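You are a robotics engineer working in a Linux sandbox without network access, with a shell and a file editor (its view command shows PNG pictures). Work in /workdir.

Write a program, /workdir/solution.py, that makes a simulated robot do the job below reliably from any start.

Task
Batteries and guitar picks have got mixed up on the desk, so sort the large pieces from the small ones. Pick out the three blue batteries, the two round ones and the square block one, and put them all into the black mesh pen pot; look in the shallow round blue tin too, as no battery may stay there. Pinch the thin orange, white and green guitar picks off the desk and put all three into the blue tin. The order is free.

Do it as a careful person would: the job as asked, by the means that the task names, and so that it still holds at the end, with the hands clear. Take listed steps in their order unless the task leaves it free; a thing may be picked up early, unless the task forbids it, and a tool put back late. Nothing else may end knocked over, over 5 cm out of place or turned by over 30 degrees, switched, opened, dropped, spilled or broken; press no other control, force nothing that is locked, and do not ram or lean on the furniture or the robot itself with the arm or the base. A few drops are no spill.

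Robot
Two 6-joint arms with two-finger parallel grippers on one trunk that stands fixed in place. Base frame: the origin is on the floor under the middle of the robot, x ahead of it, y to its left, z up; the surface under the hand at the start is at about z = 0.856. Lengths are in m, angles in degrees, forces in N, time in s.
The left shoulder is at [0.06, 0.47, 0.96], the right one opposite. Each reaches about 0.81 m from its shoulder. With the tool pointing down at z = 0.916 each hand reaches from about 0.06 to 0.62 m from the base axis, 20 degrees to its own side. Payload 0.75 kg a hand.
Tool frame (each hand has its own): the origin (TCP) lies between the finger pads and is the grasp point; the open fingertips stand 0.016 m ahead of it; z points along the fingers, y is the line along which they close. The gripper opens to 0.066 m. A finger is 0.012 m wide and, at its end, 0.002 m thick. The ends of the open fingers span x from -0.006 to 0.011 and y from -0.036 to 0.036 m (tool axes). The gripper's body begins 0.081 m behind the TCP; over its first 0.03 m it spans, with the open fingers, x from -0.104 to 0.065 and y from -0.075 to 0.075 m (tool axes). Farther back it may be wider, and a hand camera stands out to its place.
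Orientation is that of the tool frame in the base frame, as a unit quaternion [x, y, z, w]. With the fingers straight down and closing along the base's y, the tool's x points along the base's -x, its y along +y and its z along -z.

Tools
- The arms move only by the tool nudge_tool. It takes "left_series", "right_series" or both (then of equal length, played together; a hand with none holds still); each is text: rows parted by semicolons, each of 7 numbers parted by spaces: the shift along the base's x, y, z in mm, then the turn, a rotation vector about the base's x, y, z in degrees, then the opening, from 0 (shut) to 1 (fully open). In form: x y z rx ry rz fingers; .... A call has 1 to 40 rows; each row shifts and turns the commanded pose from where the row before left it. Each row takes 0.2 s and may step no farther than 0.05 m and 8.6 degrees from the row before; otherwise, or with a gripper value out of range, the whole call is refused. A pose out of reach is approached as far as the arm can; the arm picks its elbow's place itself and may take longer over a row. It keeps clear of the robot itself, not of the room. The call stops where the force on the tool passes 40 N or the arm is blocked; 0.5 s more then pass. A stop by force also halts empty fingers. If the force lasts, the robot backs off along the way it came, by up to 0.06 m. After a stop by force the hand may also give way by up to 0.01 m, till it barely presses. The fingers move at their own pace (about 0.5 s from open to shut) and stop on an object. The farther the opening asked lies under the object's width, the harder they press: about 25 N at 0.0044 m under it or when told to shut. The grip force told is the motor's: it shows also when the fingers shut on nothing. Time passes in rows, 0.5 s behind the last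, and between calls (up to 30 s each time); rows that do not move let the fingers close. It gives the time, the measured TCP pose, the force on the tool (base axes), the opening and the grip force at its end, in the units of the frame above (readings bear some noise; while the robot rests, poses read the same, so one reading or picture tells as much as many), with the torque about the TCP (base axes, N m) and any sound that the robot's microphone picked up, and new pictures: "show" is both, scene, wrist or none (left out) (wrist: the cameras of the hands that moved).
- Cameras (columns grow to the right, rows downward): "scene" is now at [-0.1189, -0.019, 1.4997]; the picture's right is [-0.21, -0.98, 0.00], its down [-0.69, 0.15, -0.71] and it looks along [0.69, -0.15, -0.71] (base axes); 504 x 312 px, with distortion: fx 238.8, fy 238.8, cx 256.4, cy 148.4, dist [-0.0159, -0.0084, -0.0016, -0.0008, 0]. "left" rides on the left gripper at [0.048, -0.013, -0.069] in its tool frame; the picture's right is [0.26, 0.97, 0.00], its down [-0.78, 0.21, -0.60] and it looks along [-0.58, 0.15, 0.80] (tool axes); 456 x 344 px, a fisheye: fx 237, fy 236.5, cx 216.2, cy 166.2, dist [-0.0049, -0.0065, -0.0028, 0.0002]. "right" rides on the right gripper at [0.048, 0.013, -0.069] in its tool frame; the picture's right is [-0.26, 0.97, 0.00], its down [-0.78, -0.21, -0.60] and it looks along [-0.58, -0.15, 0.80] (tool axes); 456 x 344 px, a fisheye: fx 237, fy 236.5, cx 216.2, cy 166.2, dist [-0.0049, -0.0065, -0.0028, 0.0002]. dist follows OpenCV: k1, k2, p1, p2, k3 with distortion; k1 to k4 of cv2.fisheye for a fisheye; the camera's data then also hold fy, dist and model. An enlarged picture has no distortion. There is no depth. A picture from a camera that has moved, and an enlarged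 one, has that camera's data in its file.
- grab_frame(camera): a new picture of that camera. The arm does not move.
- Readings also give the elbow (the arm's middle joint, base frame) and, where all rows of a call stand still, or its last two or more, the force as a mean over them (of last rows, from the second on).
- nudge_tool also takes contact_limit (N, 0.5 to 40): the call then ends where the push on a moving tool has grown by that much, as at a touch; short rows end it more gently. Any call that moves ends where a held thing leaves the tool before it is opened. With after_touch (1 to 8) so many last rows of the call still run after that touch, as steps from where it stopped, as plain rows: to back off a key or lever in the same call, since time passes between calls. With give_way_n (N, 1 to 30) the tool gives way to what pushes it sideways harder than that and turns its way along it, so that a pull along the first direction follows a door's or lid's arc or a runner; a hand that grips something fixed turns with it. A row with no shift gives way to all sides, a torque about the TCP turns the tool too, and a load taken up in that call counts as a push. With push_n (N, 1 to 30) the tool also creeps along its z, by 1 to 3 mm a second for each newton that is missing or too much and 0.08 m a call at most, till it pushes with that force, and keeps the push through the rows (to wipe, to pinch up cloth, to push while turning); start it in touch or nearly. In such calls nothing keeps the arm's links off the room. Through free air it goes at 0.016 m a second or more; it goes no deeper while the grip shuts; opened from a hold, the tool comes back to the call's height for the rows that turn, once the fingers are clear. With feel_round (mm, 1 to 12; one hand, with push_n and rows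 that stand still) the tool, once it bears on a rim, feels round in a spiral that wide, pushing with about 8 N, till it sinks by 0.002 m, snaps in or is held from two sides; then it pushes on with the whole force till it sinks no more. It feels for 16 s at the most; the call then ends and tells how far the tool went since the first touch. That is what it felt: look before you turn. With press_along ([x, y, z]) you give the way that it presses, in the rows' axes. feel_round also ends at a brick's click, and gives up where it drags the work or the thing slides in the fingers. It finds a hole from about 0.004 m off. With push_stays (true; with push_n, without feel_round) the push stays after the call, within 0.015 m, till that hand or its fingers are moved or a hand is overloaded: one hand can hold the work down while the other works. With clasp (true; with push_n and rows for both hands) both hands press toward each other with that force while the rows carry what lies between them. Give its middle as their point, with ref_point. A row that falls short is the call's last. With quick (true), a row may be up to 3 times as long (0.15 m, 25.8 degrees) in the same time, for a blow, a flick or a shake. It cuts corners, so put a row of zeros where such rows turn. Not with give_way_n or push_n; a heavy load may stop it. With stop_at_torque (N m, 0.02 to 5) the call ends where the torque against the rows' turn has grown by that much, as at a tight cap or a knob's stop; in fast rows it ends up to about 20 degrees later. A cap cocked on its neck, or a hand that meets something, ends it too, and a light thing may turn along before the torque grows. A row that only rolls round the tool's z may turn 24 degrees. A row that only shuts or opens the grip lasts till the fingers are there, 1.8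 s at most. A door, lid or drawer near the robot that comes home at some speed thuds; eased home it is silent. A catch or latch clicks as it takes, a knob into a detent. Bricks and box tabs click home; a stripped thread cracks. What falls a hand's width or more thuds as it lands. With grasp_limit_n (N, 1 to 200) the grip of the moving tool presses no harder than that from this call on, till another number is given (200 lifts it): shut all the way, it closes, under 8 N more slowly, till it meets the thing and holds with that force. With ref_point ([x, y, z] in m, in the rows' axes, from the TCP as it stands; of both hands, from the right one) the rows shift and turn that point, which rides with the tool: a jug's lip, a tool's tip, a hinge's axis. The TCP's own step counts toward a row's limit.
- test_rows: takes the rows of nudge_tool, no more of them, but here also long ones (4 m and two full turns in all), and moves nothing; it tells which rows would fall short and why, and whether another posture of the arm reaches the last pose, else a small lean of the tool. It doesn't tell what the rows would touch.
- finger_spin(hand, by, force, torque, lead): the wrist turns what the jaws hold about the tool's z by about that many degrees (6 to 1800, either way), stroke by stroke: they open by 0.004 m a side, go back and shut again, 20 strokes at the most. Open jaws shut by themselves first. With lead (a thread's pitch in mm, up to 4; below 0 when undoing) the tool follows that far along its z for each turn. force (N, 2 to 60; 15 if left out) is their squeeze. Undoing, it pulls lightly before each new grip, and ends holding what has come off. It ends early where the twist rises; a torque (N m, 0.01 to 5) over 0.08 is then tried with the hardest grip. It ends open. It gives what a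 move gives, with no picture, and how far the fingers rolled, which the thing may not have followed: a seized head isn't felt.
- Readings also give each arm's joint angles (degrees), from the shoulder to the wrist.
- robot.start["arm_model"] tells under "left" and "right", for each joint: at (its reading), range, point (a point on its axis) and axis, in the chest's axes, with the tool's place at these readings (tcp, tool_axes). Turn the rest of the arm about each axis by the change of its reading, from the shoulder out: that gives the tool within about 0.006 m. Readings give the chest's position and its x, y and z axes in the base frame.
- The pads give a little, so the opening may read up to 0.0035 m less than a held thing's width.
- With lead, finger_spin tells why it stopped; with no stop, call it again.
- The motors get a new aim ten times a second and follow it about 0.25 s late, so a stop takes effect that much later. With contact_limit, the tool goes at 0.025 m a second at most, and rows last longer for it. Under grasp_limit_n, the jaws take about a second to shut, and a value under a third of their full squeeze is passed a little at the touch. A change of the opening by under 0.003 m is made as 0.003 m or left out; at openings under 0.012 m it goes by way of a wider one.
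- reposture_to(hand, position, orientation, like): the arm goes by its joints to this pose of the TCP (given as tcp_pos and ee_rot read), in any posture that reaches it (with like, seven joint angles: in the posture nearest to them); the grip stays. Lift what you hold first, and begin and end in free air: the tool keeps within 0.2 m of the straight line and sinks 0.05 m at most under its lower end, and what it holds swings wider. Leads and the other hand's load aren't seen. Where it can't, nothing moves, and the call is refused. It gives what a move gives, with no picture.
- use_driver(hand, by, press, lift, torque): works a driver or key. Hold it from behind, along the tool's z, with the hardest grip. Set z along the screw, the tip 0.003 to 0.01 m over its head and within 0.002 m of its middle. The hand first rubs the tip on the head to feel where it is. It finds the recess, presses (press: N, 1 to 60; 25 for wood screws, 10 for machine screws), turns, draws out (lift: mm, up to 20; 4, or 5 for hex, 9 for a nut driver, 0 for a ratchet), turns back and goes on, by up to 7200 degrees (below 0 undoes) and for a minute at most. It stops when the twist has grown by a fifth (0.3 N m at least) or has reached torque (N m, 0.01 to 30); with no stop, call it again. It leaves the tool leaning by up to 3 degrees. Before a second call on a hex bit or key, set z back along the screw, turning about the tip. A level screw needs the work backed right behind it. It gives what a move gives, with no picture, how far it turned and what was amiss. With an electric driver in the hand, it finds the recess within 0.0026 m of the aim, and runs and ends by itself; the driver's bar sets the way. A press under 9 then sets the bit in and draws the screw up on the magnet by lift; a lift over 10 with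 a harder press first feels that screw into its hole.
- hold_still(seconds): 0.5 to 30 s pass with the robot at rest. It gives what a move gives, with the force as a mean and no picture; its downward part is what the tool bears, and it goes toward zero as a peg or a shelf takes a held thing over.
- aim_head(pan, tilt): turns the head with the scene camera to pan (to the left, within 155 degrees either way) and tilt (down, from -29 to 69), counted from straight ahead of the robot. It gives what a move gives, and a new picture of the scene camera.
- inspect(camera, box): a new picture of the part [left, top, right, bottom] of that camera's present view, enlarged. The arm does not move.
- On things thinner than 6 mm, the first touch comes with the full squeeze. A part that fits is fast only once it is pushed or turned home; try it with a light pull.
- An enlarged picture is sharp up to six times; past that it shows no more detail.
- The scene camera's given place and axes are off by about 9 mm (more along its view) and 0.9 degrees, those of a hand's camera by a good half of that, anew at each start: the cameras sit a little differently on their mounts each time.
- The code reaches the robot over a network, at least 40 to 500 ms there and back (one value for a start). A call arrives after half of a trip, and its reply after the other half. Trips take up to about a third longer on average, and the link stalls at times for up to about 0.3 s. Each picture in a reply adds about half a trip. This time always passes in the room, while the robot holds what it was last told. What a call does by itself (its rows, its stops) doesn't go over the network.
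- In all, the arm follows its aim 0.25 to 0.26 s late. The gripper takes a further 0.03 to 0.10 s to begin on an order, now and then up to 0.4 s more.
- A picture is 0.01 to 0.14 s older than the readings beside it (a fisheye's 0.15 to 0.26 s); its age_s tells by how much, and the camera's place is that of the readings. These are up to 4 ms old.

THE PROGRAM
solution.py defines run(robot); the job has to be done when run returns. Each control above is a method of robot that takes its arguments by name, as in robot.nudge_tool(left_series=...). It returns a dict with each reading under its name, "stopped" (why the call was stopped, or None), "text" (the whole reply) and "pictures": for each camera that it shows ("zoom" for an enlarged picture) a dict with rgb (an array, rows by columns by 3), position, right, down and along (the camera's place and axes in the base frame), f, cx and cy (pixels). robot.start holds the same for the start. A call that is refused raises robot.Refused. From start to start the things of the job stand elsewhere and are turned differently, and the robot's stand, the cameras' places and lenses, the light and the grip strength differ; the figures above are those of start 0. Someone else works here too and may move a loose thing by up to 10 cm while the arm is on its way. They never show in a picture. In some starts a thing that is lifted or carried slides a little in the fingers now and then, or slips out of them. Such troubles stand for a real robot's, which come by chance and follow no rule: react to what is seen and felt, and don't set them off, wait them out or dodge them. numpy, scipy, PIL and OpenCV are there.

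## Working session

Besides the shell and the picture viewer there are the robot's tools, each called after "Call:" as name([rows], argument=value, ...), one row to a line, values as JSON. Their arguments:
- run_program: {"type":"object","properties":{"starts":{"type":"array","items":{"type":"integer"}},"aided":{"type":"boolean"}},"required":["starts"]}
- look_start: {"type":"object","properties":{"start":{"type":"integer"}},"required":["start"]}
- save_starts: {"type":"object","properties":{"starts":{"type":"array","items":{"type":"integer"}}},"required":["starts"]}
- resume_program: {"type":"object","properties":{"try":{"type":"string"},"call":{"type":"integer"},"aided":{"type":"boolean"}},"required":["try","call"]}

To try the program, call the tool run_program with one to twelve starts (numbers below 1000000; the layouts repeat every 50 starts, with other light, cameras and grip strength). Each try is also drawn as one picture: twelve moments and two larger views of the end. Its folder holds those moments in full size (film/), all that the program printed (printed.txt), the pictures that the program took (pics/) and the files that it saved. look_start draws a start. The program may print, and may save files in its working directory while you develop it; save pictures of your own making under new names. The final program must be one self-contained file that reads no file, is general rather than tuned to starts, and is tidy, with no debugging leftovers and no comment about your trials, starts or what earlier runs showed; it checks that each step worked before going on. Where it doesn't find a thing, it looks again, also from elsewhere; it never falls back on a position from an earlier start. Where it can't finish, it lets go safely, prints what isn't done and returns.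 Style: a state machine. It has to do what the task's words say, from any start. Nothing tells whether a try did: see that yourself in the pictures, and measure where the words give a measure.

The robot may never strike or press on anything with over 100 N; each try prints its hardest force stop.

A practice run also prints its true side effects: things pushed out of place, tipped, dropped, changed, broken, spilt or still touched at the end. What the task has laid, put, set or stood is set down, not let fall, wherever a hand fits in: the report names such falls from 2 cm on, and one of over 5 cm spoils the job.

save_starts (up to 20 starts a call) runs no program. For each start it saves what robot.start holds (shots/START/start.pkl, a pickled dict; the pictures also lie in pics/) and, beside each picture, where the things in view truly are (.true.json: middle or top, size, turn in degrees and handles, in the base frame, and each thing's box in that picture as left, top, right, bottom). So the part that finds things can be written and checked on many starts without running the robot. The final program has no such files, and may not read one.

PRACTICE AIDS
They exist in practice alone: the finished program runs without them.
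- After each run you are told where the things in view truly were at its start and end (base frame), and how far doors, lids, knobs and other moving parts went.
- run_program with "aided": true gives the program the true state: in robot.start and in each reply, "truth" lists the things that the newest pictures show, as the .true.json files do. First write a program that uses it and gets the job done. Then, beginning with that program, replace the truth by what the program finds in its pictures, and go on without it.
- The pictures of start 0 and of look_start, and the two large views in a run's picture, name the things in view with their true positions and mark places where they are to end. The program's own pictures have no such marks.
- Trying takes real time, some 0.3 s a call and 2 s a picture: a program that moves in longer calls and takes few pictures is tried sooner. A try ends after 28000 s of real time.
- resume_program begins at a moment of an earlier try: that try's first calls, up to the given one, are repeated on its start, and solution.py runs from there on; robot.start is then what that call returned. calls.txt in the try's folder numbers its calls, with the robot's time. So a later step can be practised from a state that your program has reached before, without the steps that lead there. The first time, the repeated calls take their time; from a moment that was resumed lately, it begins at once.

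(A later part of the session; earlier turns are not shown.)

```bash
cd /workdir; cat src/4_plan.py src/5_job.py
```

```text
# ---------------------------------------------------------------------------------------------
# Planning: where to take and leave a thing, and the way there

HOVER = 0.04                # over a grasp
OVER_ALL = 0.135            # a height at which nothing on the desk is in the way
CARRY_HEIGHT = 0.042
RACKS = 0.76                # where they begin, in x


def clearance(points, thing, hollow=False, any_height=False):
    """The distance of the nearest point from a thing, or from its wall alone; below 0 inside."""
    local = (points - thing.place) @ rotation(UP * thing.yaw)
    side = np.hypot(*np.maximum(np.abs(local[:, :2]) - thing.shape.half, 0).T) - thing.shape.radius
    if hollow:
        side = np.maximum(-side - WALL[thing.kind], side - 0.012)
    if any_height:
        return side.min()
    above = local[:, 2] - thing.shape.height
    return (np.hypot(np.maximum(side, 0), np.maximum(above, 0)) + np.minimum(np.maximum(side, above), 0)).min()


def hand_points(opening, load=None):
    return np.concatenate([both_fingers(opening), HOUSING] + ([] if load is None else [load]))


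@dataclass(frozen=True, eq=False)
class Plan:
    """A pose in which to shut or open the fingers, and the straight way into it from above."""

    arm: Arm
    about: Thing             # the thing to take, or what to leave it in
    pose: Pose
    way: np.ndarray          # the step back along the way for each metre of height
    hover: float             # the height at which the way begins
    opening: float
    cost: float
    grip: tuple = None

    def at(self, height):
        return Pose(self.pose.tip + self.way * height, self.pose.axes)

    def aimed_at(self, thing):
        """The same plan for the thing as it has now been seen."""
        turn = rotation(UP * (thing.yaw - self.about.yaw))
        pose = Pose(thing.place + turn @ (self.pose.tip - self.about.place), turn @ self.pose.axes)
        return replace(self, about=thing, pose=pose, way=turn @ self.way)

    def overhead(self, height):
        """A pose from which to look first: back along the fingers, nothing of hand or load under that height."""
        arm, pose = self.arm, self.at(self.hover)
        rise = max(DESK + height - pose.placed(hand_points(self.opening, arm.load))[:, 2].min(), 0)
        return within_reach(arm, Pose(pose.tip + rise * pose.axes[:, 2] / pose.axes[2, 2], pose.axes))


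def within_reach(arm, pose):
    """The pose, drawn in toward the shoulder as far as needed."""
    x, y, z = arm.wrist(pose)
    excess = max(1 - math.sqrt(max(0.57 ** 2 - z ** 2, 0.01)) / math.hypot(x, y), 0)
    return Pose(pose.tip - excess * np.array([x, y, 0]), pose.axes)


def posture_cost(plan, limit):
    """Grows as the arm nears full stretch or the wrist its limits."""
    arm, poses = plan.arm, (plan.pose, plan.at(plan.hover))
    stretch = max(map(arm.stretch, poses))
    if stretch > limit:
        return math.inf
    swivel, bend, roll = np.abs(arm.joints(plan.pose)[3:]) / DEG
    if swivel > 80 or not 15 < bend < 120 or roll > 150:
        return math.inf
    return (max(stretch - 0.545, 0) / 0.025) ** 2 + (max(roll - 45, 0) / 60) ** 2


def crowding_cost(plan, load, things, cup, wanted):
    """Grows as hand or load come nearer than wanted to the desk, the things or the wall of the cup."""
    points = hand_points(plan.opening, load)
    room = min(plan.pose.placed(HOUSING)[:, 2].min() - DESK - 0.015, RACKS - plan.pose.placed(points)[:, 0].max())
    for height in (0, plan.hover / 4, plan.hover / 2, plan.hover):
        placed = plan.at(height).placed(points)
        room = min([room] + [clearance(placed, thing, thing is cup) for thing in things])
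    if cup is not None and cup is plan.about:
        room = min(room, clearance(plan.pose.placed(load), cup, hollow=True, any_height=True))
    return math.inf if room < -0.003 else (2.5 * max(1 - room / wanted, 0)) ** 2


def cheapest(plans, limit, crowding):
    """The plan with the lowest cost once its posture and crowding are added, or None."""
    best = None
    for plan in sorted(plans, key=lambda plan: plan.cost):
        bound = math.inf if best is None else best.cost
        if plan.cost >= bound:
            break
        cost = plan.cost + posture_cost(plan, limit)
        if cost < bound:
            cost += crowding(plan)
        if cost < bound:
            best = replace(plan, cost=cost)
    return best


def plan_grasp(arm, thing, others, tin, failed, limit):
    """The best way for this arm to take a thing; `failed` counts the grips that have missed."""
    is_pick = thing.kind in PICKS
    rolls = (0,) if is_pick else (0, -8, 8, -16, 16, -24, 24) if thing.kind is CELL else (0, -8, 8)
    easy_lean = 20 if thing.kind is BLOCK else 5
    plans = []
    for grip, flip, lean, roll in product(thing.shape.grips, (-90, 90), range(-20, 50, 5), rolls):
        direction, width, cost = grip
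        heading = thing.yaw + direction + flip * DEG
        if math.cos(heading - arm.heading_to(thing.place)) < -0.45:
            continue
        axes = tool_axes(heading, lean * DEG, roll * DEG)
        ends = np.array(list(product((-0.005, 0.005), (-width / 2, width / 2), (0,)))) @ axes.T
        if is_pick:
            tip = thing.place - ends[ends[:, 2] < ends[:, 2].min() + 1e-6].mean(0)
        else:
            tip = thing.place + UP * max(thing.shape.grip_height, 0.0005 - ends[:, 2].min())
        cost += ((lean - easy_lean) / 25) ** 2 + (roll / 10) ** 2 + 1.5 * failed[thing.kind, grip]
        for (way, way_cost), (gap, gap_cost) in product(((UP, 0), (axes[:, 2] / axes[2, 2], 0.1)),
                                                        ((0.007, 0), (0.004, 1.5))):
            plans.append(Plan(arm, thing, Pose(tip, axes), way, HOVER, width + 2 * gap,
                              cost + way_cost + gap_cost, grip))
    cup = tin if thing.inside(tin) else None
    return cheapest(plans, limit, lambda plan: crowding_cost(plan, None, others, cup, 0.015))


def plan_release(arm, load, width, cup, others, spots, limit):
    """The best way to lower a load into the pot or the tin, there away from the spots already taken."""
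    opening = width + 0.007
    points = np.concatenate([both_fingers(opening), load])
    rim = DESK + cup.shape.height
    plans = []
    for lean, swing in product(range(0, 66, 5), (0, -20, 20, -45, 45)):
        heading = arm.heading_to(cup.place) + swing * DEG
        axes = tool_axes(heading, lean * DEG)
        turned = points @ axes.T
        lowest = turned[:, 2].min()
        cost = (lean / 35) ** 2 + (swing / 40) ** 2
        if cup.kind is POT:
            places = product((-0.008, -0.002, 0.004, 0.01), (0,), rim + np.array([-24, -18, -12, -6, 0, 8]) / 1000)
        else:
            places = product((-0.008, 0, 0.008, 0.014), (-0.006, 0, 0.006), (TIN_FLOOR + 0.005 - lowest,))
            cost += (np.ptp((load @ axes.T)[:, 2]) / 0.01) ** 2
        for ahead, aside, z in places:
            tip = np.append(cup.place[:2], z) + rotation(UP * heading) @ (ahead, aside, 0)
            if cup.kind is POT:
                extra = (z - rim + 0.024) / 0.012
            else:
                extra = sum(max(1 - distance(tip[:2], spot) / 0.025, 0) for spot in spots)
            plans.append(Plan(arm, cup, Pose(tip, axes), UP, rim + 0.014 - lowest - z, opening, cost + extra))
    return cheapest(plans, limit, lambda plan: crowding_cost(plan, load, others + [cup], cup, 0.011))


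def plan_set_down(grasp, width, toward, others, limit):
    """A way to stand a held thing on the bare front of the desk as it stood, as near a point as can be."""
    arm, thing = grasp.arm, grasp.about
    plans = []
    for x, y, turn in product((0.34, 0.38, 0.42, 0.46), np.linspace(-0.24, 0.24, 17), range(-180, 180, 20)):
        there = replace(thing, place=np.array([x, y, DESK + 0.002]), yaw=thing.yaw + turn * DEG)
        room = min((there.apart(other) - other.shape.radius for other in others), default=1)
        if room > 0.045:
            cost = distance(there.place, toward) / 0.01 + max(0.09 - room, 0) / 0.01
            plans.append(replace(grasp.aimed_at(there), opening=width + 0.012, cost=cost))
    return cheapest(plans, limit, lambda plan: crowding_cost(plan, arm.load, others, None, 0.02))


def plan_route(arm, goal, things, height, shun=None):
    """Joint angles to pass on the way to a pose, clear of the things and at least so high.

    A load is kept over the desk and from passing over the thing to shun.
    """
    points = hand_points(max(arm.opening, arm.grip * FULL_OPENING), arm.load)
    start, end = arm.joints(arm.pose()), arm.joints(goal)

    def margins(joints):
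        """What is left to spare from the things, from the height, and for the load from above."""
        pose = arm.pose_at(joints)
        placed = pose.placed(points)
        room = min([RACKS - placed[:, 0].max()] + [clearance(placed, thing) for thing in things])
        over = [0] if arm.load is None else [pose.tip[0] - 0.32, pose.tip[1] + 0.28]
        if shun is not None:
            over.append(clearance(pose.tip[None], shun, any_height=True) - 0.04)
        return pose.tip, np.array([room - 0.035, placed[:, 2].min() - DESK - height, min(over)])

    ends = [margins(start), margins(end)]
    known = {}

    def shortfall(a, b):
        """How far the margins drop below zero on a leg; near the route's ends they may be as low as there."""
        key = a.tobytes() + b.tobytes()
        if key not in known:
            known[key] = 0
            for share in np.linspace(0, 1, 2 + int(np.abs(b - a)[:3].max() / (1.5 * DEG))):
                tip, spare = margins(a + share * (b - a))
                allowed = np.min([there + np.array([0.2, 0.6, 0]) * distance(tip, place) for place, there in ends], 0)
                known[key] = max(known[key], ((np.minimum(allowed, 0) - 0.003 - spare) * (3, 1, 0.5)).max())
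        return known[key]

    def ways_out(joints):
        return [joints] + [arm.lifted(joints, rise * DEG, fold * DEG)
                           for rise, fold in product((0, 3, 6, 10, 15), (0, 20, 45)) if rise or fold]

    def length(route):
        tips = [arm.pose_at(joints).tip for joints in route]
        return sum(distance(a, b) + 0.02 * (distance(a, b) > 0) for a, b in zip(tips, tips[1:]))

    best, least = None, math.inf
    for route in sorted(([start, a, b, end] for a, b in product(ways_out(start), ways_out(end))), key=length):
        worst = max(shortfall(*route[:2]), shortfall(*route[2:]))
        if worst < least:
            worst = max(worst, shortfall(*route[1:3]))
        if worst < least:
            best, least = route, worst
        if least <= 0:
            break
    return [b for a, b in zip(best, best[1:]) if b is not a]


# ---------------------------------------------------------------------------------------------
# The job

PLANNED_STRETCH = 0.578     # of the arm, when planning from afar ...
FULL_STRETCH = 0.588        # ... and once the hand has been located on the spot
MOST_TRIES = 6              # for each thing
MOST_TROUBLES = 12
LOOKOUTS = ((0.44, 0.06), (0.56, 0.14), (0.40, 0.28), (0.55, 0.28))     # for the left hand; mirrored for the right


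class State(Enum):
    PREPARE = auto()        # map the desk and calibrate the hands
    SURVEY = auto()         # find the things with the head camera
    CHOOSE = auto()         # decide what to do next
    SEARCH = auto()         # look for missing things with a hand's camera
    APPROACH = auto()       # go over the chosen thing and see that all is still in place
    GRASP = auto()          # go down, shut the fingers and lift
    CARRY = auto()          # go over the pot or the tin and see that it is still in place
    RELEASE = auto()        # lower the thing into it and let go
    SET_DOWN = auto()       # put a thing that cannot be delivered on the desk, for the other hand
    RECOVER = auto()        # get clear after trouble
    FINISH = auto()         # park and report
    DONE = auto()


class Job:
    def __init__(self, robot):
        self.robot = robot
        self.desk = DeskMap(robot)
        self.arms = [Arm(robot, side, self.desk) for side in ("left", "right")]
        self.pot = self.tin = None
        self.loose = []                 # things still to be moved
        self.spots = []                 # where picks lie in the tin
        self.delivered, self.tries, self.failed = Counter(), Counter(), Counter()
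        self.troubles = 0
        self.prepared = False
        self.surveyed = False           # nothing has been moved since the last survey
        self.lookouts, self.sought = [], None
        self.grasp_plan = self.release_plan = None

    def run(self):
        state = State.PREPARE
        while state is not State.DONE:
            try:
                state = getattr(self, state.name.lower())()
            except (Trouble, self.robot.Refused) as trouble:
                print("Trouble: %s." % trouble)
                self.troubles += 1
                state = State.RECOVER if self.troubles < 2 * MOST_TROUBLES else self.give_up()

    # What is known

    def things(self, without=None):
        return [thing for thing in (self.pot, self.tin, *self.loose) if thing not in (None, without)]

    def cup_for(self, kind):
        return self.pot if kind in BATTERIES else self.tin

    def missing(self):
        known = Counter(thing.kind for thing in self.things()) + self.delivered
        return [kind for kind in (POT, TIN, *BATTERIES, *PICKS) if known[kind] < kind.count]

    def recognise(self, view, kinds):
        """Add the things of these kinds that a view shows and that are not known yet."""
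        if POT in kinds:
            self.pot = best_of(Finder(view, POT).search())
        if TIN in kinds:
            self.tin = best_of(Finder(view, TIN, self.pot).search())
        for thing in find_loose_things(view, [kind for kind in kinds if kind not in WALL], self.pot, self.tin):
            if thing.kind in PICKS and thing.inside(self.tin):
                self.delivered[thing.kind] = 1
            elif not any(other.kind is thing.kind and other.apart(thing) < 0.02 for other in self.loose):
                self.loose.append(thing)
        for kind in (*BATTERIES, *PICKS):
            room = kind.count - sum(thing.kind is kind for thing in self.loose)
            self.delivered[kind] = max(min(self.delivered[kind], room), 0)

    def seen_again(self, thing, view, least_in_sight=0.4):
        """The thing as a hand's view shows it; as it was if the view cannot tell; None if it is gone."""
        finder = Finder(view, thing.kind, None if thing.kind is TIN else self.pot, self.tin)
        if finder.in_sight(thing) < least_in_sight:
            return thing
        fit = finder.refit(thing)
        if fit.score < thing.kind.least - (0.35 if thing.kind is CELL else 0.2):
            return None
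        return steadied(thing, fit) if thing.kind is CELL else fit

    def block_as_it_lies(self, block, view):
        """One view can't tell a standing block from a lying one; a hand's and the head's together can."""
        near, far = (Finder(each, BLOCK, self.pot, self.tin) for each in (view, self.desk.view))
        return max(near.fits_at(block.place[:2]) + [block], key=lambda fit: near.rated(fit).score
                   + far.rated(fit).score + 0.05 * (fit.shape is BLOCK.shapes[0]))

    def update(self, old, new):
        self.pot, self.tin = (new if cup is old else cup for cup in (self.pot, self.tin))
        self.loose = [new if thing is old else thing for thing in self.loose]

    # Moves

    def travel(self, arm, goal, look=False):
        """Go through free air; an empty hand flies over everything, a load is kept low."""
        height = OVER_ALL if arm.load is None else CARRY_HEIGHT
        shun = self.pot if arm.load is not None and self.grasp_plan.about.kind in PICKS else None
        return arm.swing(plan_route(arm, goal, self.things(), height, shun), look)

    def park(self, arms):
        for arm in arms:
            goal = Pose(np.array([0.35, 0.47 * arm.sign, 1.1]), DOWN)
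            if distance(arm.pose().tip, goal.tip) > 0.06:
                self.travel(arm, goal)

    def make_room_for(self, arm):
        self.park(other for other in self.arms if other is not arm)

    def go_and_look(self, arm, x, y):
        """Look at the desk from over a spot, given for the left hand."""
        self.make_room_for(arm)
        tip = np.array([x, y * arm.sign, DESK + OVER_ALL])
        lean = np.interp(distance(tip[:2], arm.shoulder[:2]), (0.48, 0.62), (0, 25 * DEG))
        arm.set_opening(FULL_OPENING)
        return self.travel(arm, within_reach(arm, Pose(tip, tool_axes(0.6 * arm.heading_to(tip), lean))), look=True)

    def home_in(self, plan, heights):
        """Go down a plan's way, aiming anew at each height. Returns the plan, or None if its thing has moved."""
        for height in heights:
            thing = self.seen_again(plan.about, plan.arm.glide(plan.at(height), look=True))
            if thing is None or thing.apart(plan.about) > 0.009:
                plan.arm.glide(plan.at(plan.hover))
                return None
            self.update(plan.about, thing)
            plan = plan.aimed_at(thing)
        return plan

    def touch_desk(self, plan):
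        """Press the fingertips lightly on the desk about a pick. Tells whether they are in place."""
        arm, press = plan.arm, 0.003 + 0.001 * min(self.failed[plan.about.kind], 2)
        for _ in range(4):
            goal = Pose(plan.pose.tip - UP * press, plan.pose.axes)
            arm.glide(goal, look=True, pace=0.004)
            pose = arm.pose()
            off = (pose.tip - plan.pose.tip) * (1, 1, 0) @ plan.pose.axes
            ends = pose.placed(np.array(list(product((-0.005, 0.005), (-0.012, 0.012), (0,)))))[:, 2] - DESK
            higher_finger = max(ends[::2].min(), ends[1::2].min())
            if abs(off[0]) > 0.0028 or abs(off[1]) > 0.005:
                arm.glide(plan.at(0.008), look=True)
            elif higher_finger < 0.0009 and pose.tip[2] - goal.tip[2] > 0.0012:
                return True
            elif higher_finger < 0:
                press += 0.002
        return False

    def let_go(self, plan):
        """Lower the load along the rest of a plan's way, open the fingers and draw them out."""
        arm = plan.arm
        arm.glide(plan.at(0.4 * plan.hover))
        if arm.settle(plan.pose, 0.003) > 0.008:
            arm.glide(plan.at(plan.hover))
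            raise Trouble("the load does not go down into its place")
        arm.load = None
        arm.work_fingers(plan.opening)
        arm.glide(plan.at(plan.hover))

    # States

    def prepare(self):
        self.park(self.arms)
        self.desk.photograph()
        self.desk.learn_grain()
        sightings = []
        for arm in self.arms:
            for x, y in ((0.38, 0.19), (0.35, 0.27), (0.42, 0.22), (0.33, 0.14), (0.46, 0.27)):
                self.go_and_look(arm, x, y)
                if arm.calibrate():
                    view = arm.look()
                    if arm.pairs is not None:
                        sightings.append((view, *arm.pairs))
                        break
            else:
                print("The %s hand's camera could not be calibrated." % arm.side)
        if sightings:
            self.desk.level(sightings)
        self.prepared = True
        return State.SURVEY

    def survey(self):
        self.park(self.arms)
        self.desk.photograph()
        self.desk.learn_grain()
        self.loose = []
        self.recognise(self.desk.view, (POT, TIN, *BATTERIES, *PICKS))
        self.surveyed = True
        self.lookouts = list(product(self.arms, LOOKOUTS)) if self.missing() != self.sought else []
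        return State.CHOOSE

    def choose(self):
        if self.missing() and self.lookouts:
            return State.SEARCH
        in_tin = [thing for thing in self.loose if thing.inside(self.tin)]
        for thing in sorted(self.loose, key=lambda t: (t not in in_tin, t.kind in PICKS, t.kind is BLOCK)):
            if self.cup_for(thing.kind) and self.tries[thing.kind] < MOST_TRIES * thing.kind.count:
                self.grasp_plan = self.best_grasp(thing)
                if self.grasp_plan is not None:
                    return State.APPROACH
        return State.FINISH if self.surveyed else State.SURVEY

    def best_grasp(self, thing):
        """The grasp by the hand that has it easiest; one that must hand the thing over comes last."""
        cup, plans = self.cup_for(thing.kind), []
        for arm in self.arms:
            grasp = plan_grasp(arm, thing, self.things(thing), self.tin, self.failed, PLANNED_STRETCH)
            if grasp is not None:
                others = [other for other in self.things(thing) if other is not cup]
                release = plan_release(arm, grasp.pose.own(thing.body()), grasp.grip[1], cup, others, self.spots,
                                       PLANNED_STRETCH)
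                plans.append(replace(grasp, cost=grasp.cost + (30 if release is None else release.cost)))
        return min(plans, key=lambda plan: plan.cost, default=None)

    def search(self):
        arm, (x, y) = self.lookouts.pop(0)
        view = self.go_and_look(arm, x, y)
        if arm.pairs is not None:
            self.recognise(view, self.missing())
        if not self.lookouts:
            self.sought = self.missing()
        return State.CHOOSE

    def approach(self):
        plan = self.grasp_plan
        arm, thing = plan.arm, plan.about
        self.tries[thing.kind] += 1
        self.make_room_for(arm)
        arm.set_opening(plan.opening)
        view = self.travel(arm, plan.overhead(OVER_ALL), look=True)
        seen = self.seen_again(self.block_as_it_lies(thing, view) if thing.kind is BLOCK else thing, view)
        nearby = [other for other in self.things(thing) if other.apart(thing) < 0.22 and other.kind not in PICKS]
        if seen is None or not self.surveyed and any(self.seen_again(n, view, 0.7) is None for n in nearby):
            return State.SURVEY
        self.update(thing, seen)
        self.grasp_plan = plan_grasp(arm, seen, self.things(seen), self.tin, self.failed, FULL_STRETCH)
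        if self.grasp_plan is None:
            return State.CHOOSE
        arm.set_opening(self.grasp_plan.opening)
        self.travel(arm, self.grasp_plan.at(HOVER + 0.02))
        return State.GRASP

    def grasp(self):
        self.surveyed = False
        plan = self.home_in(self.grasp_plan, (HOVER, 0.02, 0.008))
        if plan is None:
            return State.SURVEY
        arm, thing = plan.arm, plan.about
        if self.touch_desk(plan) if thing.kind in PICKS else arm.settle(plan.pose, 0.002) < 0.005:
            arm.work_fingers(0)
            if abs(arm.opening + 0.001 - plan.grip[1]) < (0.008 if thing.kind in PICKS else 0.004):
                self.grasp_plan = plan
                self.loose.remove(thing)
                arm.load = plan.pose.own(thing.body())
                arm.glide(plan.at(HOVER))
                return State.CARRY
            arm.work_fingers(plan.opening)
        print("The %s was not caught." % thing.kind.name)
        self.failed.update((thing.kind, (thing.kind, plan.grip)))
        arm.glide(plan.at(HOVER))
        return State.SURVEY

    def carry(self):
        arm, kind = self.grasp_plan.arm, self.grasp_plan.about.kind
        for _ in range(3):
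            plan = self.best_release(PLANNED_STRETCH) or self.best_release(FULL_STRETCH)
            if plan is None:
                break
            view = self.travel(arm, plan.overhead(OVER_ALL if kind in BATTERIES else CARRY_HEIGHT), look=True)
            cup = self.seen_again(plan.about, view, 0.25)
            if cup is None:
                self.find_cups_again(arm)
                continue
            self.update(plan.about, cup)
            self.release_plan = self.best_release(FULL_STRETCH)
            if self.release_plan is None:
                break
            return State.RELEASE
        return State.SET_DOWN

    def best_release(self, limit):
        arm, cup = self.grasp_plan.arm, self.cup_for(self.grasp_plan.about.kind)
        return cup and plan_release(arm, arm.load, arm.opening + 0.001, cup, self.things(cup), self.spots, limit)

    def find_cups_again(self, arm):
        """Take the load out of the head camera's way, and find pot and tin anew."""
        tip = np.array([0.36, 0.27 * arm.sign, max(arm.pose().tip[2], DESK + 0.09)])
        self.travel(arm, Pose(tip, tool_axes(arm.heading_to(tip), 20 * DEG)))
        self.desk.photograph()
        self.recognise(self.desk.view, (POT, TIN))

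    def release(self):
        plan, kind = self.release_plan, self.grasp_plan.about.kind
        arm = plan.arm
        self.travel(arm, plan.at(plan.hover + 0.01))
        plan = self.home_in(plan, (plan.hover,))
        if plan is None:
            self.find_cups_again(arm)
            raise Trouble("the %s has moved" % self.release_plan.about.kind.name)
        spot = plan.pose.placed(arm.load).mean(0)[:2]
        self.let_go(plan)
        view = self.travel(arm, plan.overhead(OVER_ALL if kind in BATTERIES else 0.07), look=True)
        if kind in BATTERIES:
            self.delivered[kind] += 1
            return State.CHOOSE if self.seen_again(self.pot, view) else State.SURVEY
        pick = best_of(Finder(view, kind, None, self.tin).fits_at(spot))
        if pick.score < 0.4 or not pick.inside(self.tin):
            return State.SURVEY
        self.delivered[kind] = 1
        self.spots.append(pick.place[:2])
        return State.CHOOSE

    def set_down(self):
        arm = self.grasp_plan.arm
        toward = np.array([0.34, -0.1 * arm.sign, DESK])
        plan = plan_set_down(self.grasp_plan, arm.opening, toward, self.things(), PLANNED_STRETCH)
        plan = plan or replace(self.grasp_plan, opening=arm.opening + 0.012)
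        self.travel(arm, plan.at(plan.hover + 0.02), look=True)
        arm.glide(plan.at(plan.hover), look=True)
        self.let_go(plan)
        return State.SURVEY

    def recover(self):
        self.surveyed = False
        for arm in self.arms:
            if not arm.holds():
                arm.load = None
            if arm.pose().tip[2] < DESK + OVER_ALL:
                arm.swing([arm.lifted(arm.joints(arm.pose()), (4 if arm.load is None else 2) * DEG)])
        if any(arm.holds() for arm in self.arms):
            return State.CARRY if self.troubles < MOST_TROUBLES else State.SET_DOWN
        if self.troubles >= MOST_TROUBLES:
            return State.FINISH
        return State.SURVEY if self.prepared else State.PREPARE

    def finish(self):
        self.park(self.arms)
        self.report()
        return State.DONE

    def give_up(self):
        """When the arms can no longer be moved as wanted: let go and report."""
        for arm in self.arms:
            if arm.holds():
                arm.load = None
                try:
                    arm.work_fingers(arm.opening + 0.01)
                except (Trouble, self.robot.Refused):
                    print("The %s hand could not let go." % arm.side)
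        self.report()
        return State.DONE

    def report(self):
        undone = [kind for kind in (*BATTERIES, *PICKS) if self.delivered[kind] < kind.count]
        for kind in undone:
            print("Not done: %d %s not seen to go into the %s." % (
                kind.count - self.delivered[kind], kind.name, (POT if kind in BATTERIES else TIN).name))
        if not undone:
            print("The batteries are in the pen pot and the picks are in the tin.")


def run(robot):
    Job(robot).run()
```

```bash
cd /workdir; cat dev/bench.py dev/b2.py dev/mkbench.sh dev/zooms.py dev/wrap.py; cat src/2_things.py
```

```text
# ===== bench =====
_out = open('bench.txt', 'w')
def P(*a): _print(*a, file=_out, flush=True)
def _find(job, arm, thing):
    view = arm.look()
    F = Finder(view, thing.kind, job.pot, job.tin)
    f = best_of(F.fits_at(thing.place[:2]))
    if f.score < 0.6:
        f = best_of(F.search())
    return f

def _plan(arm, thing, g, dx=0, lean=0):
    direction, width, _ = thing.shape.grips[g]
    heading = max((thing.yaw + direction + f * DEG for f in (-90, 90)), key=lambda h: math.cos(h - arm.heading_to(thing.place)))
    axes = tool_axes(heading, lean * DEG)
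    mid = rotation(UP * (thing.yaw + direction)) @ [(-0.002, 0.002, 0.003)[g], 0, 0]
    return Plan(arm, thing, Pose(thing.place + mid + axes[:, 0] * dx / 1000, axes), UP, HOVER, width + 0.012, 0, thing.shape.grips[g])

def _zoom(job, arm):
    v = View.of(job.robot.start['pictures'][arm.side]); v.eye, v.axes = arm.camera
    m = v.project(np.zeros(3))
    job.robot.inspect(camera=arm.side, box=[float(e) for e in (*m - 55, *m + 55)])

def _touch(arm, goal, step=0.0015):
    for k in range(8):
        z = arm.read().tip[2]
        arm.glide(Pose(np.append(goal.tip[:2], arm.pose().tip[2] - step), goal.axes), pace=0.004)
        if z - arm.read().tip[2] < 0.0003 and arm.pose().tip[2] < goal.tip[2] + 0.004: return k
    return -1

def _drag(job, arm, thing, to, lean, push):
    axes = tool_axes(arm.heading_to(thing.place), lean * DEG)
    on = Pose(thing.place + UP * 0.0012 - axes[:, 0] * (0.0055 if lean else 0), axes)
    at = lambda h: Pose(on.tip + UP * h, axes)
    arm.set_opening(0.03); arm.swing([arm.joints(at(0.035))]); arm.glide(at(0.012), look=True)
    arm.set_opening(0.007); arm.glide(at(0.004)); _touch(arm, on)
    d = (np.array(to) - thing.place[:2]); n = 1 + int(np.linalg.norm(d) / 0.004); p0 = arm.pose().tip
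    rows = ['%.2f %.2f 0 0 0 0 %.3f' % (*d * 1000 / n, arm.grip)] * n
    for i in range(0, n, 40):
        arm.reply = job.robot.nudge_tool(**{arm.side + '_series': ';'.join(rows[i:i + 40])}, push_n=push, press_along=[0, 0, -1])
    p1 = arm.pose().tip; F = arm.reply[arm.side + '_force']; st = arm.reply['stopped']
    arm.play[:] = 0; arm.play[1] = -1
    arm.set_opening(0.007); arm.glide(Pose(p1 + UP * 0.02, axes)); arm.set_opening(0.034); arm.glide(Pose(p1 + UP * 0.05, axes))
    f = _find(job, arm, replace(thing, place=np.append(to, DESK)))
    P('drag lean', lean, 'push', push, 'asked', d * 1000, 'hand', (p1 - p0) * 1000, 'pick', f and (f.place - thing.place) * 1000, 'F', F, st)
    return f

def _run(robot):
    job = Job(robot); job.prepare(); job.survey()
    def choose():
        c = [(distance(t.place[:2], a.shoulder[:2]), i, j) for i, t in enumerate(job.loose) if t.kind in PICKS for j, a in enumerate(job.arms)
             if all(t.apart(o) > 0.06 + o.shape.radius for o in job.things(t) if o.kind not in PICKS)]
        _, i, j = min(c); t, a = job.loose[i], job.arms[j]
        home = max(product(np.arange(0.38, 0.48, 0.01), a.sign * np.arange(0.1, 0.26, 0.01)), key=lambda p: min(0.09, min(distance(p, o.place[:2]) - o.shape.radius for o in job.things(t))) - 0.2 * distance(p, t.place[:2]))
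        return t, a, np.array(home)
    thing, arm, home = choose(); job.make_room_for(arm)
    job.travel(arm, _plan(arm, thing, 0).at(0.06))
    for i, trial in enumerate(TRIALS):
        try:
            f = _find(job, arm, thing)
            if f is None or f.apart(thing) > 0.04:
                P('lost sight', f and f.apart(thing))
                arm.swing([arm.lifted(arm.joints(arm.pose()), 5 * DEG)]); job.survey(); thing, arm, home = choose(); job.make_room_for(arm)
                job.travel(arm, _plan(arm, thing, 0).at(0.06)); f = _find(job, arm, thing)
            if distance(f.place[:2], home) > 0.03: f = _drag(job, arm, f, home, (20, 30, 10)[i % 3], (3, 5)[i % 2]) or f
            job.update(thing, f); thing = f
            f = _trial(job, arm, thing, home, *trial)
            job.update(thing, f); thing = f
        except Trouble as t:
            P(trial, 'trouble', str(t)[:90]); arm.load = None; arm.squeeze = 200
            arm.set_opening(0.04); arm.swing([arm.lifted(arm.joints(arm.pose()), 5 * DEG)])

def _trial(job, arm, thing, home, g, squeeze, dx, gap=3):
    plan = _plan(arm, thing, g, dx)
    arm.squeeze = 200; arm.set_opening(plan.opening)
    arm.swing([arm.joints(plan.at(0.03))])
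    v = arm.glide(plan.at(0.01), look=True)
    thing = Finder(v, thing.kind).refit(thing); plan = plan.aimed_at(thing)
    arm.set_opening(plan.grip[1] + 2 * gap / 1000)
    arm.glide(plan.at(0.004)); k = _touch(arm, plan.pose)
    p = arm.pose(); F0 = arm.reply[arm.side + '_force'][2]
    arm.squeeze = squeeze; arm.work_fingers(0); w1 = arm.opening; f1 = arm.reply[arm.side + '_gripper_force']; p1 = arm.pose()
    n = len(_LOG); _zoom(job, arm); w2 = w3 = 0
    try:
        arm.glide(plan.at(0.025)); w2 = arm.opening
        if w2 > 0.008:
            there = plan.aimed_at(replace(thing, place=np.append(home, DESK), yaw=thing.yaw + (0.6 if n % 3 else -1.2)))
            for k in range(2):
                arm.swing([arm.joints(Pose(plan.at(0.045).tip + (0, 0.06 * arm.sign, 0), tool_axes(arm.heading_to(home), 0.3))), arm.joints(there.at(0.025))])
            w3 = arm.opening
            if w3 > 0.008: arm.glide(there.at(0.003)); plan = there; thing = there.about
    except Trouble as t: P('   ', str(t)[:90])
    arm.squeeze = 200; arm.work_fingers(plan.opening); arm.glide(plan.at(0.05))
    P('[%d] g%d sq%d dx%.0f gap%.0f: off' % (n, g, squeeze, dx, gap), (p.tip - _plan(arm, p and thing, g, dx).pose.tip) @ plan.pose.axes * 1000 if w3 < 0.008 else '', 'mv', (p1.tip - p.tip) @ p.axes * 1000, 'Fz %.0f' % F0, 'w %.1f(%.0fN) %.1f %.1f' % (w1 * 1000, f1, w2 * 1000, w3 * 1000), 'OK' if w3 > 0.008 else 'FAIL')
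    return thing

def _touch(arm, goal, step=0.0015):
    still = 0
    for k in range(14):
        z = arm.read().tip[2]
        arm.glide(Pose(np.append(goal.tip[:2], arm.pose().tip[2] - step), goal.axes), pace=0.004)
        if z - arm.read().tip[2] < 0.0003 and arm.pose().tip[2] < goal.tip[2] + 0.003 and arm.reply[arm.side + '_force'][2] > 7.5: return k
    return -1

def _trial(job, arm, thing, home, g, dx, lean):
    plan = _plan(arm, thing, g, dx, lean); w = plan.grip[1] * 1000
    arm.squeeze = 200; arm.set_opening(plan.opening)
    arm.swing([arm.joints(plan.at(0.03))])
    v = arm.glide(plan.at(0.01), look=True)
    thing = Finder(v, thing.kind).refit(thing); plan = plan.aimed_at(thing)
    arm.set_opening(plan.grip[1] + 0.0065)
    arm.glide(plan.at(0.004)); k = _touch(arm, plan.pose)
    p = arm.pose()
    def rec(tag):
        P('[%d] g%d dx%d l%d %s: off' % (len(_LOG), g, dx, lean, tag), (arm.pose().tip - plan.pose.tip) @ plan.pose.axes * 1000, 'Fz %.0f' % arm.reply[arm.side + '_force'][2], 'w %.1f(%.0fN)' % (arm.opening * 1000, arm.reply[arm.side + '_gripper_force'])); _zoom(job, arm)
    rec('open')
    for o in (1, -0.5, -1.5, -2.5, -4):
        try:
            if o < 1: arm.work_fingers((w + o + 3.3) / 1000)
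            arm.work_fingers((w + o) / 1000)
        except Trouble as t: P(str(t))
        rec('%.1f' % o)
    arm.work_fingers(plan.opening); arm.glide(plan.at(0.05))
    return thing
#!/bin/bash
cd /workdir; cat src/[1-5]_*.py dev/wrap.py dev/bench.py ${2:-/dev/null} > solution.py; echo "TRIALS = $1" >> solution.py; python -c "import ast;ast.parse(open('solution.py').read())"
import sys,re; sys.path.insert(0,'/workdir/dev')
from logs import load
import cv2,numpy as np
T=[]
for run in sys.argv[1:]:
    s,L=load(run)
    for l in open('/workdir/runs/%s/bench.txt'%run):
        m=re.match(r'\[(\d+)\] (.*?): off.* (Fz.*) w (.*)',l)
        if not m: continue
        r=L[int(m[1])][2]
        im=cv2.resize(r['pictures']['zoom']['rgb'][...,::-1],(270,270),interpolation=cv2.INTER_AREA)
        cv2.putText(im,m[1]+' '+m[2]+' '+m[3],(3,14),0,0.45,(0,0,255),2); cv2.putText(im,m[4],(3,32),0,0.45,(0,0,255),2); T.append(im)
n=6
while len(T)%n: T.append(T[0]*0)
cv2.imwrite('/workdir/dev/t.png',np.vstack([np.hstack(T[i:i+n]) for i in range(0,len(T),n)]))


# ===== development logging =====
import pickle, time as _time, traceback as _tb
np.set_printoptions(precision=1, suppress=True, linewidth=200)
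_LOG, _TXT = [], []
def _say(*a):
    _TXT.append('[%d] ' % len(_LOG) + ' '.join(str(x) for x in a))
_print = print
def print(*a):
    _say('>>>', *a); _print('[%d]' % len(_LOG), *a)
class _Proxy:
    def __init__(s, r): s._r = r; s.start = r.start; s.Refused = r.Refused; s.truth = {}; s.t = 0
    def __getattr__(s, n):
        def f(**kw):
            try: r = getattr(s._r, n)(**kw)
            except s._r.Refused as e:
                _LOG.append((n, kw, str(e))); raise
            _LOG.append((n, kw, r)); s.t = r.get('time', s.t)
            if r.get('stopped'): _say('STOPPED', r['stopped'])
            for l in r['text'].split('\n'):
                if 'sound' in l or 'heard' in l: _say('SOUND', l[:120])
            return r
        return f
def _d(t):
    return 'None' if t is None else '%s%d(%.1f,%.1f,%.0f;%.2f)' % (t.kind.name[:5], t.kind.shapes.index(t.shape), *t.place[:2] * 1000, t.yaw / DEG, t.score)
def _dp(p):
    if p is None: return 'None'
    z = p.pose.axes[:, 2]; y = p.pose.axes[:, 1]
    return '%s c%.1f lean%.0f roll%.0f st%.0f z%.0f op%.0f' % (p.arm.side, p.cost, math.acos(min(-z[2], 1)) / DEG, math.asin(y[2]) / DEG, 1000 * max(p.arm.stretch(p.pose), p.arm.stretch(p.at(p.hover))), (p.pose.tip[2] - DESK) * 1000, p.opening * 1000)
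def _hook(cls, name, after):
    f = getattr(cls, name)
    def g(s, *a, **k):
        r = f(s, *a, **k); after(s, r, *a, **k); return r
    setattr(cls, name, g)
def _state(name):
    f = getattr(Job, name)
    def g(s):
        _say('==', name.upper(), 't=%.0f' % s.robot.t); r = f(s)
        if name in ('survey', 'search'): _say('   ', [_d(t) for t in s.things()], 'missing', [k.name for k in s.missing()])
        if name in ('choose', 'approach') and r in (State.APPROACH, State.GRASP): _say('   ', _d(s.grasp_plan.about), _dp(s.grasp_plan))
        if name == 'carry' and r is State.RELEASE: _say('   ', _d(s.release_plan.about), _dp(s.release_plan))
        _SEQ.append(name[:2] if name != 'search' else 'SEARCH'); return r
    setattr(Job, name, g)
_SEQ = []
for _s in State:
    if _s is not State.DONE: _state(_s.name.lower())
def _moved(s, goal, tag):
    p = s.pose(); _say('  %s %s tip' % (s.side[0], tag), (p.tip - UP * DESK) * 1000, 'err', (p.tip - goal.tip) * 1000, 'rot', rotation_vector(p.axes @ goal.axes.T) / DEG, 'F', np.array(s.reply[s.side + '_force']), 'w %.1f' % (s.opening * 1000))
_hook(Arm, 'glide', lambda s, r, goal, **k: _moved(s, goal, 'glide'))
_hook(Job, 'travel', lambda s, r, arm, goal, **k: _moved(arm, goal, 'travel'))
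_hook(Arm, 'swing', lambda s, r, stops, *a: _say('  swing', [np.round((s.pose_at(q).tip - UP * DESK) * 1000).astype(int).tolist() for q in stops]) if len(stops) > 1 else 0)
_hook(Arm, 'locate', lambda s, r, pic: _say('    fix', s.pairs and len(s.pairs[0]), 'shift', s.shift * 1000, 'turn', rotation_vector(s.turn) / DEG))
_hook(Arm, 'work_fingers', lambda s, r, o: _say('  fingers %.1f -> %.1f' % (o * 1000, s.opening * 1000)))
_hook(Arm, 'calibrate', lambda s, r: _say('  calibrate', r, s.camera.tip * 1000))
_hook(DeskMap, 'level', lambda s, r, a: _say('  tilt', np.round(rotation_vector(s.tilt) / DEG, 2).tolist()))
_hook(Job, 'seen_again', lambda s, r, t, *a: _say('    seen', _d(t), '->', 'unseen' if r is t else _d(r)))
def _strip(r):
    return r if isinstance(r, str) else {**r, 'pictures': {c: {k: v for k, v in p.items() if k != 'rgb'} for c, p in r.get('pictures', {}).items()}}
_run = run
def run(robot):
    p = _Proxy(robot); t0 = _time.process_time()
    try: _run(p)
    except Exception:
        _say(_tb.format_exc()); _print(_tb.format_exc()[-600:])
    finally:
        _print(' '.join(_SEQ).replace('ch ap gr ca re', '+'), 't=%.0f cpu=%.0f' % (p.t, _time.process_time() - t0))
        open('trace.txt', 'w').write('\n'.join(_TXT) + '\n')
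        if type(robot).__name__ != 'Replay': pickle.dump((_strip(robot.start), [(n, k, _strip(r)) for n, k, r in _LOG]), open('log.pkl', 'wb'))
# ---------------------------------------------------------------------------------------------
# The things of the job, and finding them in a view

@dataclass(frozen=True, eq=False)
class Shape:
    """One way that a thing can rest, in its own frame, which has its origin under its middle."""

    face: np.ndarray         # corners of the convex part that bears the thing's colour
    body: np.ndarray         # corners of all that it may take up
    half: tuple              # seen from above it fits in this rectangle ...
    radius: float            # ... grown by this radius
    yaws: int = 1            # steps of 15 degrees until it looks the same again
    grips: tuple = ()        # (direction to close along, width there, cost)
    grip_height: float = 0.0

    @property
    def height(self):
        return self.body[:, 2].max()


def ring(radius, count=32):
    angles = np.linspace(0, 2 * math.pi, count, endpoint=False)
    return radius * np.stack([np.cos(angles), np.sin(angles)], 1)


def prism(outline, *heights):
    return np.array([(x, y, z) for x, y in outline for z in heights])


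def cup_shape(foot, rim, height):
    corners = np.vstack([prism(ring(foot), 0), prism(ring(rim), height)])
    return Shape(corners, corners, (0, 0), rim)


def cell_shape():
    """A round battery is known by its blue sleeve; its bare cap may be at either end."""
    def rod(length):
        return prism(ring(0.007, 16) + (0, 0.007), -length / 2, length / 2)[:, [2, 0, 1]]

    return Shape(rod(0.037), rod(0.060), (0.023, 0), 0.007, 12, ((90 * DEG, 0.014, 0),), 0.0035)


def block_shape(length, width, height, grip_height):
    outline = np.array(list(product((-0.5, 0.5), repeat=2))) * (length, width)
    grips = ((90 * DEG, width, 0), (0, length, 0.5 if length < 0.03 else 6))
    return Shape(prism(outline, 0, height), prism(outline * 1.05, 0, height + 0.003),
                 (length / 2, width / 2), 0.001, 12, grips, grip_height)


def pick_shape(side):
    """A pick on one side (1) or the other (-1). It is pinched between an edge and the corner opposite."""
    radii = np.array([17.5, 13.9, 11.2, 9.8, 9.3, 9.4, 10.4, 12.3, 15.0, 15.3, 13.8, 12.3,
                      11.6, 12.0, 12.7, 13.1, 13.3, 12.8, 11.9, 11.0, 10.6, 11.0, 12.1, 14.7]) / 1000
    corners = prism(ring(1, 24) * radii[:, None] * (1, side), 0, 0.0012)
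    grips = ((side * 65 * DEG, 0.0225, 0), (side * 122 * DEG, 0.026, 0.4), (0, 0.029, 1.5))
    return Shape(corners, corners, (0, 0), 0.015, 24, grips)


@dataclass(frozen=True, eq=False)
class Kind:
    name: str
    shapes: tuple
    colour: Callable         # a measure made of red, green and blue ...
    level: float             # ... that is over this on the thing
    step: float              # ... and lower by this much or more around it
    spot: tuple              # size and height of the patch that stands out most
    slack: float             # how far that patch may be off the thing's middle
    least: float             # the score that counts as found
    plain: bool = False      # it has one even colour
    count: int = 1


def darkness(red, green, blue):
    return -np.log(red + green + blue + 40)


def tealness(red, green, blue):
    return (green + blue - 2 * red) / (green + blue + 30)


def blueness(red, green, blue):
    """High on the batteries' blue, but not on the tin's, which is greener."""
    return (blue - np.maximum(red, green) - 0.5 * np.abs(green - red)) / (np.maximum(blue, red) + 25)


def pick_kind(name, colour, level, step):
    return Kind(name + " pick", (pick_shape(-1), pick_shape(1)), colour, level, step, (0.004, 0), 0.006, 0.7, True)


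POT = Kind("pen pot", (cup_shape(0.0395, 0.041, 0.0995),), darkness, -6.0, 0.3, (0.016, 0), 0.01, 0.55)
TIN = Kind("tin", (cup_shape(0.040, 0.040, 0.022),), tealness, 0.2, 0.25, (0.02, 0.011), 0.01, 0.6)
CELL = Kind("round battery", (cell_shape(),), blueness, 0.08, 0.15, (0.007, 0.007), 0.014, 0.6, count=2)
BLOCK = Kind("block battery", (block_shape(0.026, 0.017, 0.045, 0.028), block_shape(0.045, 0.026, 0.017, 0.005),
                               block_shape(0.045, 0.017, 0.026, 0.008)),
             blueness, 0.1, 0.15, (0.011, 0.018), 0.02, 0.7)
BATTERIES = (CELL, BLOCK)
PICKS = (pick_kind("orange", lambda red, green, blue: 0.7 * red + 0.3 * green - blue, 50, 35),
         pick_kind("green", lambda red, green, blue: green - np.maximum(red, blue), 30, 40),
         pick_kind("white", lambda red, green, blue: np.minimum(blue, red + 15), 80, 16))
WALL = {POT: 0.005, TIN: 0.002}
TIN_FLOOR = DESK + 0.004


@dataclass(frozen=True, eq=False)
class Thing:
    kind: Kind
    shape: Shape
    place: np.ndarray        # under its middle
    yaw: float = 0.0
    score: float = 0.0

    def placed(self, points):
        return points @ rotation(UP * self.yaw).T + self.place

    def body(self):
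        return self.placed(self.shape.body)

    def apart(self, other):
        return distance(self.place[:2], other.place[:2])

    def inside(self, cup):
        return cup is not None and self.apart(cup) < cup.shape.radius


def best_of(things):
    return max(things, key=lambda thing: thing.score, default=None)


class Finder:
    """Fits things of one kind to a view by the step in colour along their outline."""

    SEED_PITCH = 0.002
    SEED_POINTS = Grid((0.27, -0.45), (235, 440), SEED_PITCH).points()

    def __init__(self, view, kind, pot=None, tin=None):
        self.view, self.kind, self.tin = view, kind, tin
        self.colour = blur(kind.colour(*cv2.split(view.rgb)), 0.6)
        self.colour[~view.clear] = np.nan
        self.image = self.colour.copy()
        if pot is not None and kind is not POT:
            self.image[view.silhouette(pot.body(), 1)] = np.nan

    def probes(self, thing):
        """Pixels on three rings (well inside, inside and outside the outline), and pixels per metre."""
        hull = cv2.convexHull(self.view.project(thing.placed(thing.shape.face)).astype(np.float32))[:, 0]
        sides = np.roll(hull, -1, 0) - hull
        lengths = np.hypot(*sides.T) + 1e-6
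        ends = np.cumsum(lengths)
        stops = (np.arange(48) + 0.5) / 48 * ends[-1]
        side = np.searchsorted(ends, stops)
        along = sides[side] / lengths[side, None]
        edge = hull[side] + along * (stops - ends[side] + lengths[side])[:, None]
        depth = self.view.eye - thing.place
        scale = self.view.focal[0] / (depth[2] if self.view.bend is None else np.linalg.norm(depth))
        outward = along[:, ::-1] * (1, -1) * max(1.4, 0.0012 * scale)
        return np.concatenate([edge - 2.5 * outward, edge - outward, edge + outward]), scale

    def rate(self, probes):
        """For each row of probes: near 1 on the thing, near 0 elsewhere or where most of it is hidden."""
        kind = self.kind
        deep, inside, outside = np.split(sample(self.image, probes), 3, axis=1)
        marks = np.tanh((inside - outside - 1.5 * kind.plain * np.abs(inside - deep)) / kind.step)
        seen = np.maximum(np.isfinite(marks).sum(1), 20)
        return np.nansum(marks, 1) / seen * np.minimum(2 * (deep > kind.level).sum(1) / seen, 1)

    def rated(self, thing):
        return replace(thing, score=float(self.rate(self.probes(thing)[0][None])[0]))

    def in_sight(self, thing):
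        """The share of the thing's outline that the view can show."""
        return np.isfinite(sample(self.image, self.probes(thing)[0][None])).mean()

    def moved(self, thing, xy, yaw):
        in_tin = self.tin is not None and self.kind not in WALL and distance(xy, self.tin.place[:2]) < 0.036
        return replace(thing, place=np.append(xy, TIN_FLOOR if in_tin else DESK), yaw=yaw)

    def slide(self, thing, slack):
        """The best place within the slack, without turning the thing."""
        probes, scale = self.probes(thing)
        steps = np.arange(-slack, slack + 1e-6, 0.001 if thing.shape.yaws == 1 else 0.002) * scale
        shifts = np.stack(np.meshgrid(steps, steps), -1).reshape(-1, 1, 2)
        scores = self.rate(probes + shifts)
        middle = thing.place + UP * thing.shape.height / 2
        place = self.view.on_level(self.view.project(middle) + shifts[scores.argmax(), 0], middle[2])
        return replace(self.moved(thing, place[:2], thing.yaw), score=scores.max())

    def polish(self, thing):
        best = self.rated(thing)
        moves = np.concatenate([np.eye(3), -np.eye(3)]) * (1, 1, 60)
        for step in (0.002, 0.001, 0.0005, 0.00025):
            for _ in range(6):
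                better = best_of(self.rated(self.moved(best, best.place[:2] + move[:2], best.yaw + move[2]))
                                 for move in moves * step if best.shape.yaws > 1 or not move[2])
                if better.score <= best.score:
                    break
                best = better
        return best

    def refit(self, thing):
        """The thing again, close to where it is taken to be."""
        return best_of([self.polish(thing), self.polish(self.slide(thing, 0.008))])

    def fits_at(self, xy):
        """For each shape of the kind, the best fit about a place."""
        fits = []
        for shape in self.kind.shapes:
            offsets = list(product((-0.016, 0, 0.016), repeat=2)) if shape.yaws == 1 else [(0, 0)]
            starts = (self.moved(Thing(self.kind, shape, None), np.add(xy, offset), k * 15 * DEG)
                      for offset in offsets for k in range(shape.yaws))
            fits.append(self.polish(best_of(self.slide(start, self.kind.slack) for start in starts)))
        return fits

    def seeds(self):
        """The places where the kind's colour stands out most."""
        view, kind, points = self.view, self.kind, self.SEED_POINTS
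        plan = sample(self.image, view.project(points))
        valid = np.isfinite(plan) & (np.linalg.norm(points - view.eye, axis=2) < 3 * (view.eye[2] - DESK))
        plan = np.where(valid, np.maximum(plan, kind.level), np.float32(kind.level))
        sigma = kind.spot[0] / self.SEED_PITCH
        mean, around = blur(plan, sigma), blur(plan, 3 * sigma)
        if kind.plain:
            stands_out = mean - 0.4 * around - 2 * np.sqrt(np.maximum(blur(plan ** 2, sigma) - mean ** 2, 0))
        else:
            stands_out = mean - around
        peaks = stands_out == cv2.dilate(stands_out, np.ones((int(4 * sigma) | 1,) * 2))
        peaks &= valid & (mean > kind.level + 0.03 * kind.step)
        best = points[peaks][np.argsort(-stands_out[peaks])[:10]]
        return meet_level(view.eye, best - view.eye, DESK + kind.spot[1])[:, :2]

    def is_cable(self, thing):
        """Whether a fit lies on a blue cable or its plug: little of it is blue, or a thin line runs on."""
        covered = self.image[self.view.silhouette(thing.placed(thing.shape.face), 0)]
        if (covered > self.kind.level).sum() < 0.3 * covered.size:
            return True
        for end in (-1, 1):
            along, across = np.meshgrid(np.linspace(0.026, 0.046, 11), np.linspace(-0.01, 0.01, 21))
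            points = thing.placed(np.stack([end * along, across, np.full_like(along, 0.004)], -1))
            widths = (sample(self.colour, self.view.project(points)) > self.kind.level).sum(0)
            if thing.kind is CELL and ((widths > 0) & (widths < 11)).mean() > 0.7:
                return True
        return False

    def search(self):
        """All good fits of the kind in the view."""
        fits = [fit for xy in self.seeds() for fit in self.fits_at(xy) if fit.score > self.kind.least]
        return [fit for fit in fits if not (self.kind in BATTERIES and self.is_cable(fit))]


def steadied(cell, fit):
    """A round battery's place after a new fit; a hand sees it end on, so the fit says little along it."""
    axes = rotation(UP * cell.yaw)
    shift = (fit.place - cell.place) @ axes
    if abs(shift[0]) > 0.016 or abs(shift[1]) > 0.004:
        return fit
    return replace(fit, place=cell.place + axes @ (shift * (0.1, 0.5, 1)), yaw=0.7 * cell.yaw + 0.3 * fit.yaw)


def find_loose_things(view, kinds, pot, tin):
    """The batteries and picks of these kinds that a view shows outside the pot, each spot taken once."""
    def merit(fit):
        return fit.score + 0.12 * (fit.shape is BLOCK.shapes[0])

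    found = []
    for fit in sorted((fit for kind in kinds for fit in Finder(view, kind, pot, tin).search()), key=merit)[::-1]:
        middle = np.round(view.project(fit.body().mean(0))).astype(int)
        column, row = np.clip(middle, 0, np.array(view.clear.shape[::-1]) - 1)
        taken = any(view.silhouette(other.placed(other.shape.face), 2)[row, column] for other in found)
        if not taken and not fit.inside(pot) and sum(other.kind is fit.kind for other in found) < fit.kind.count:
            found.append(fit)
    return found
```

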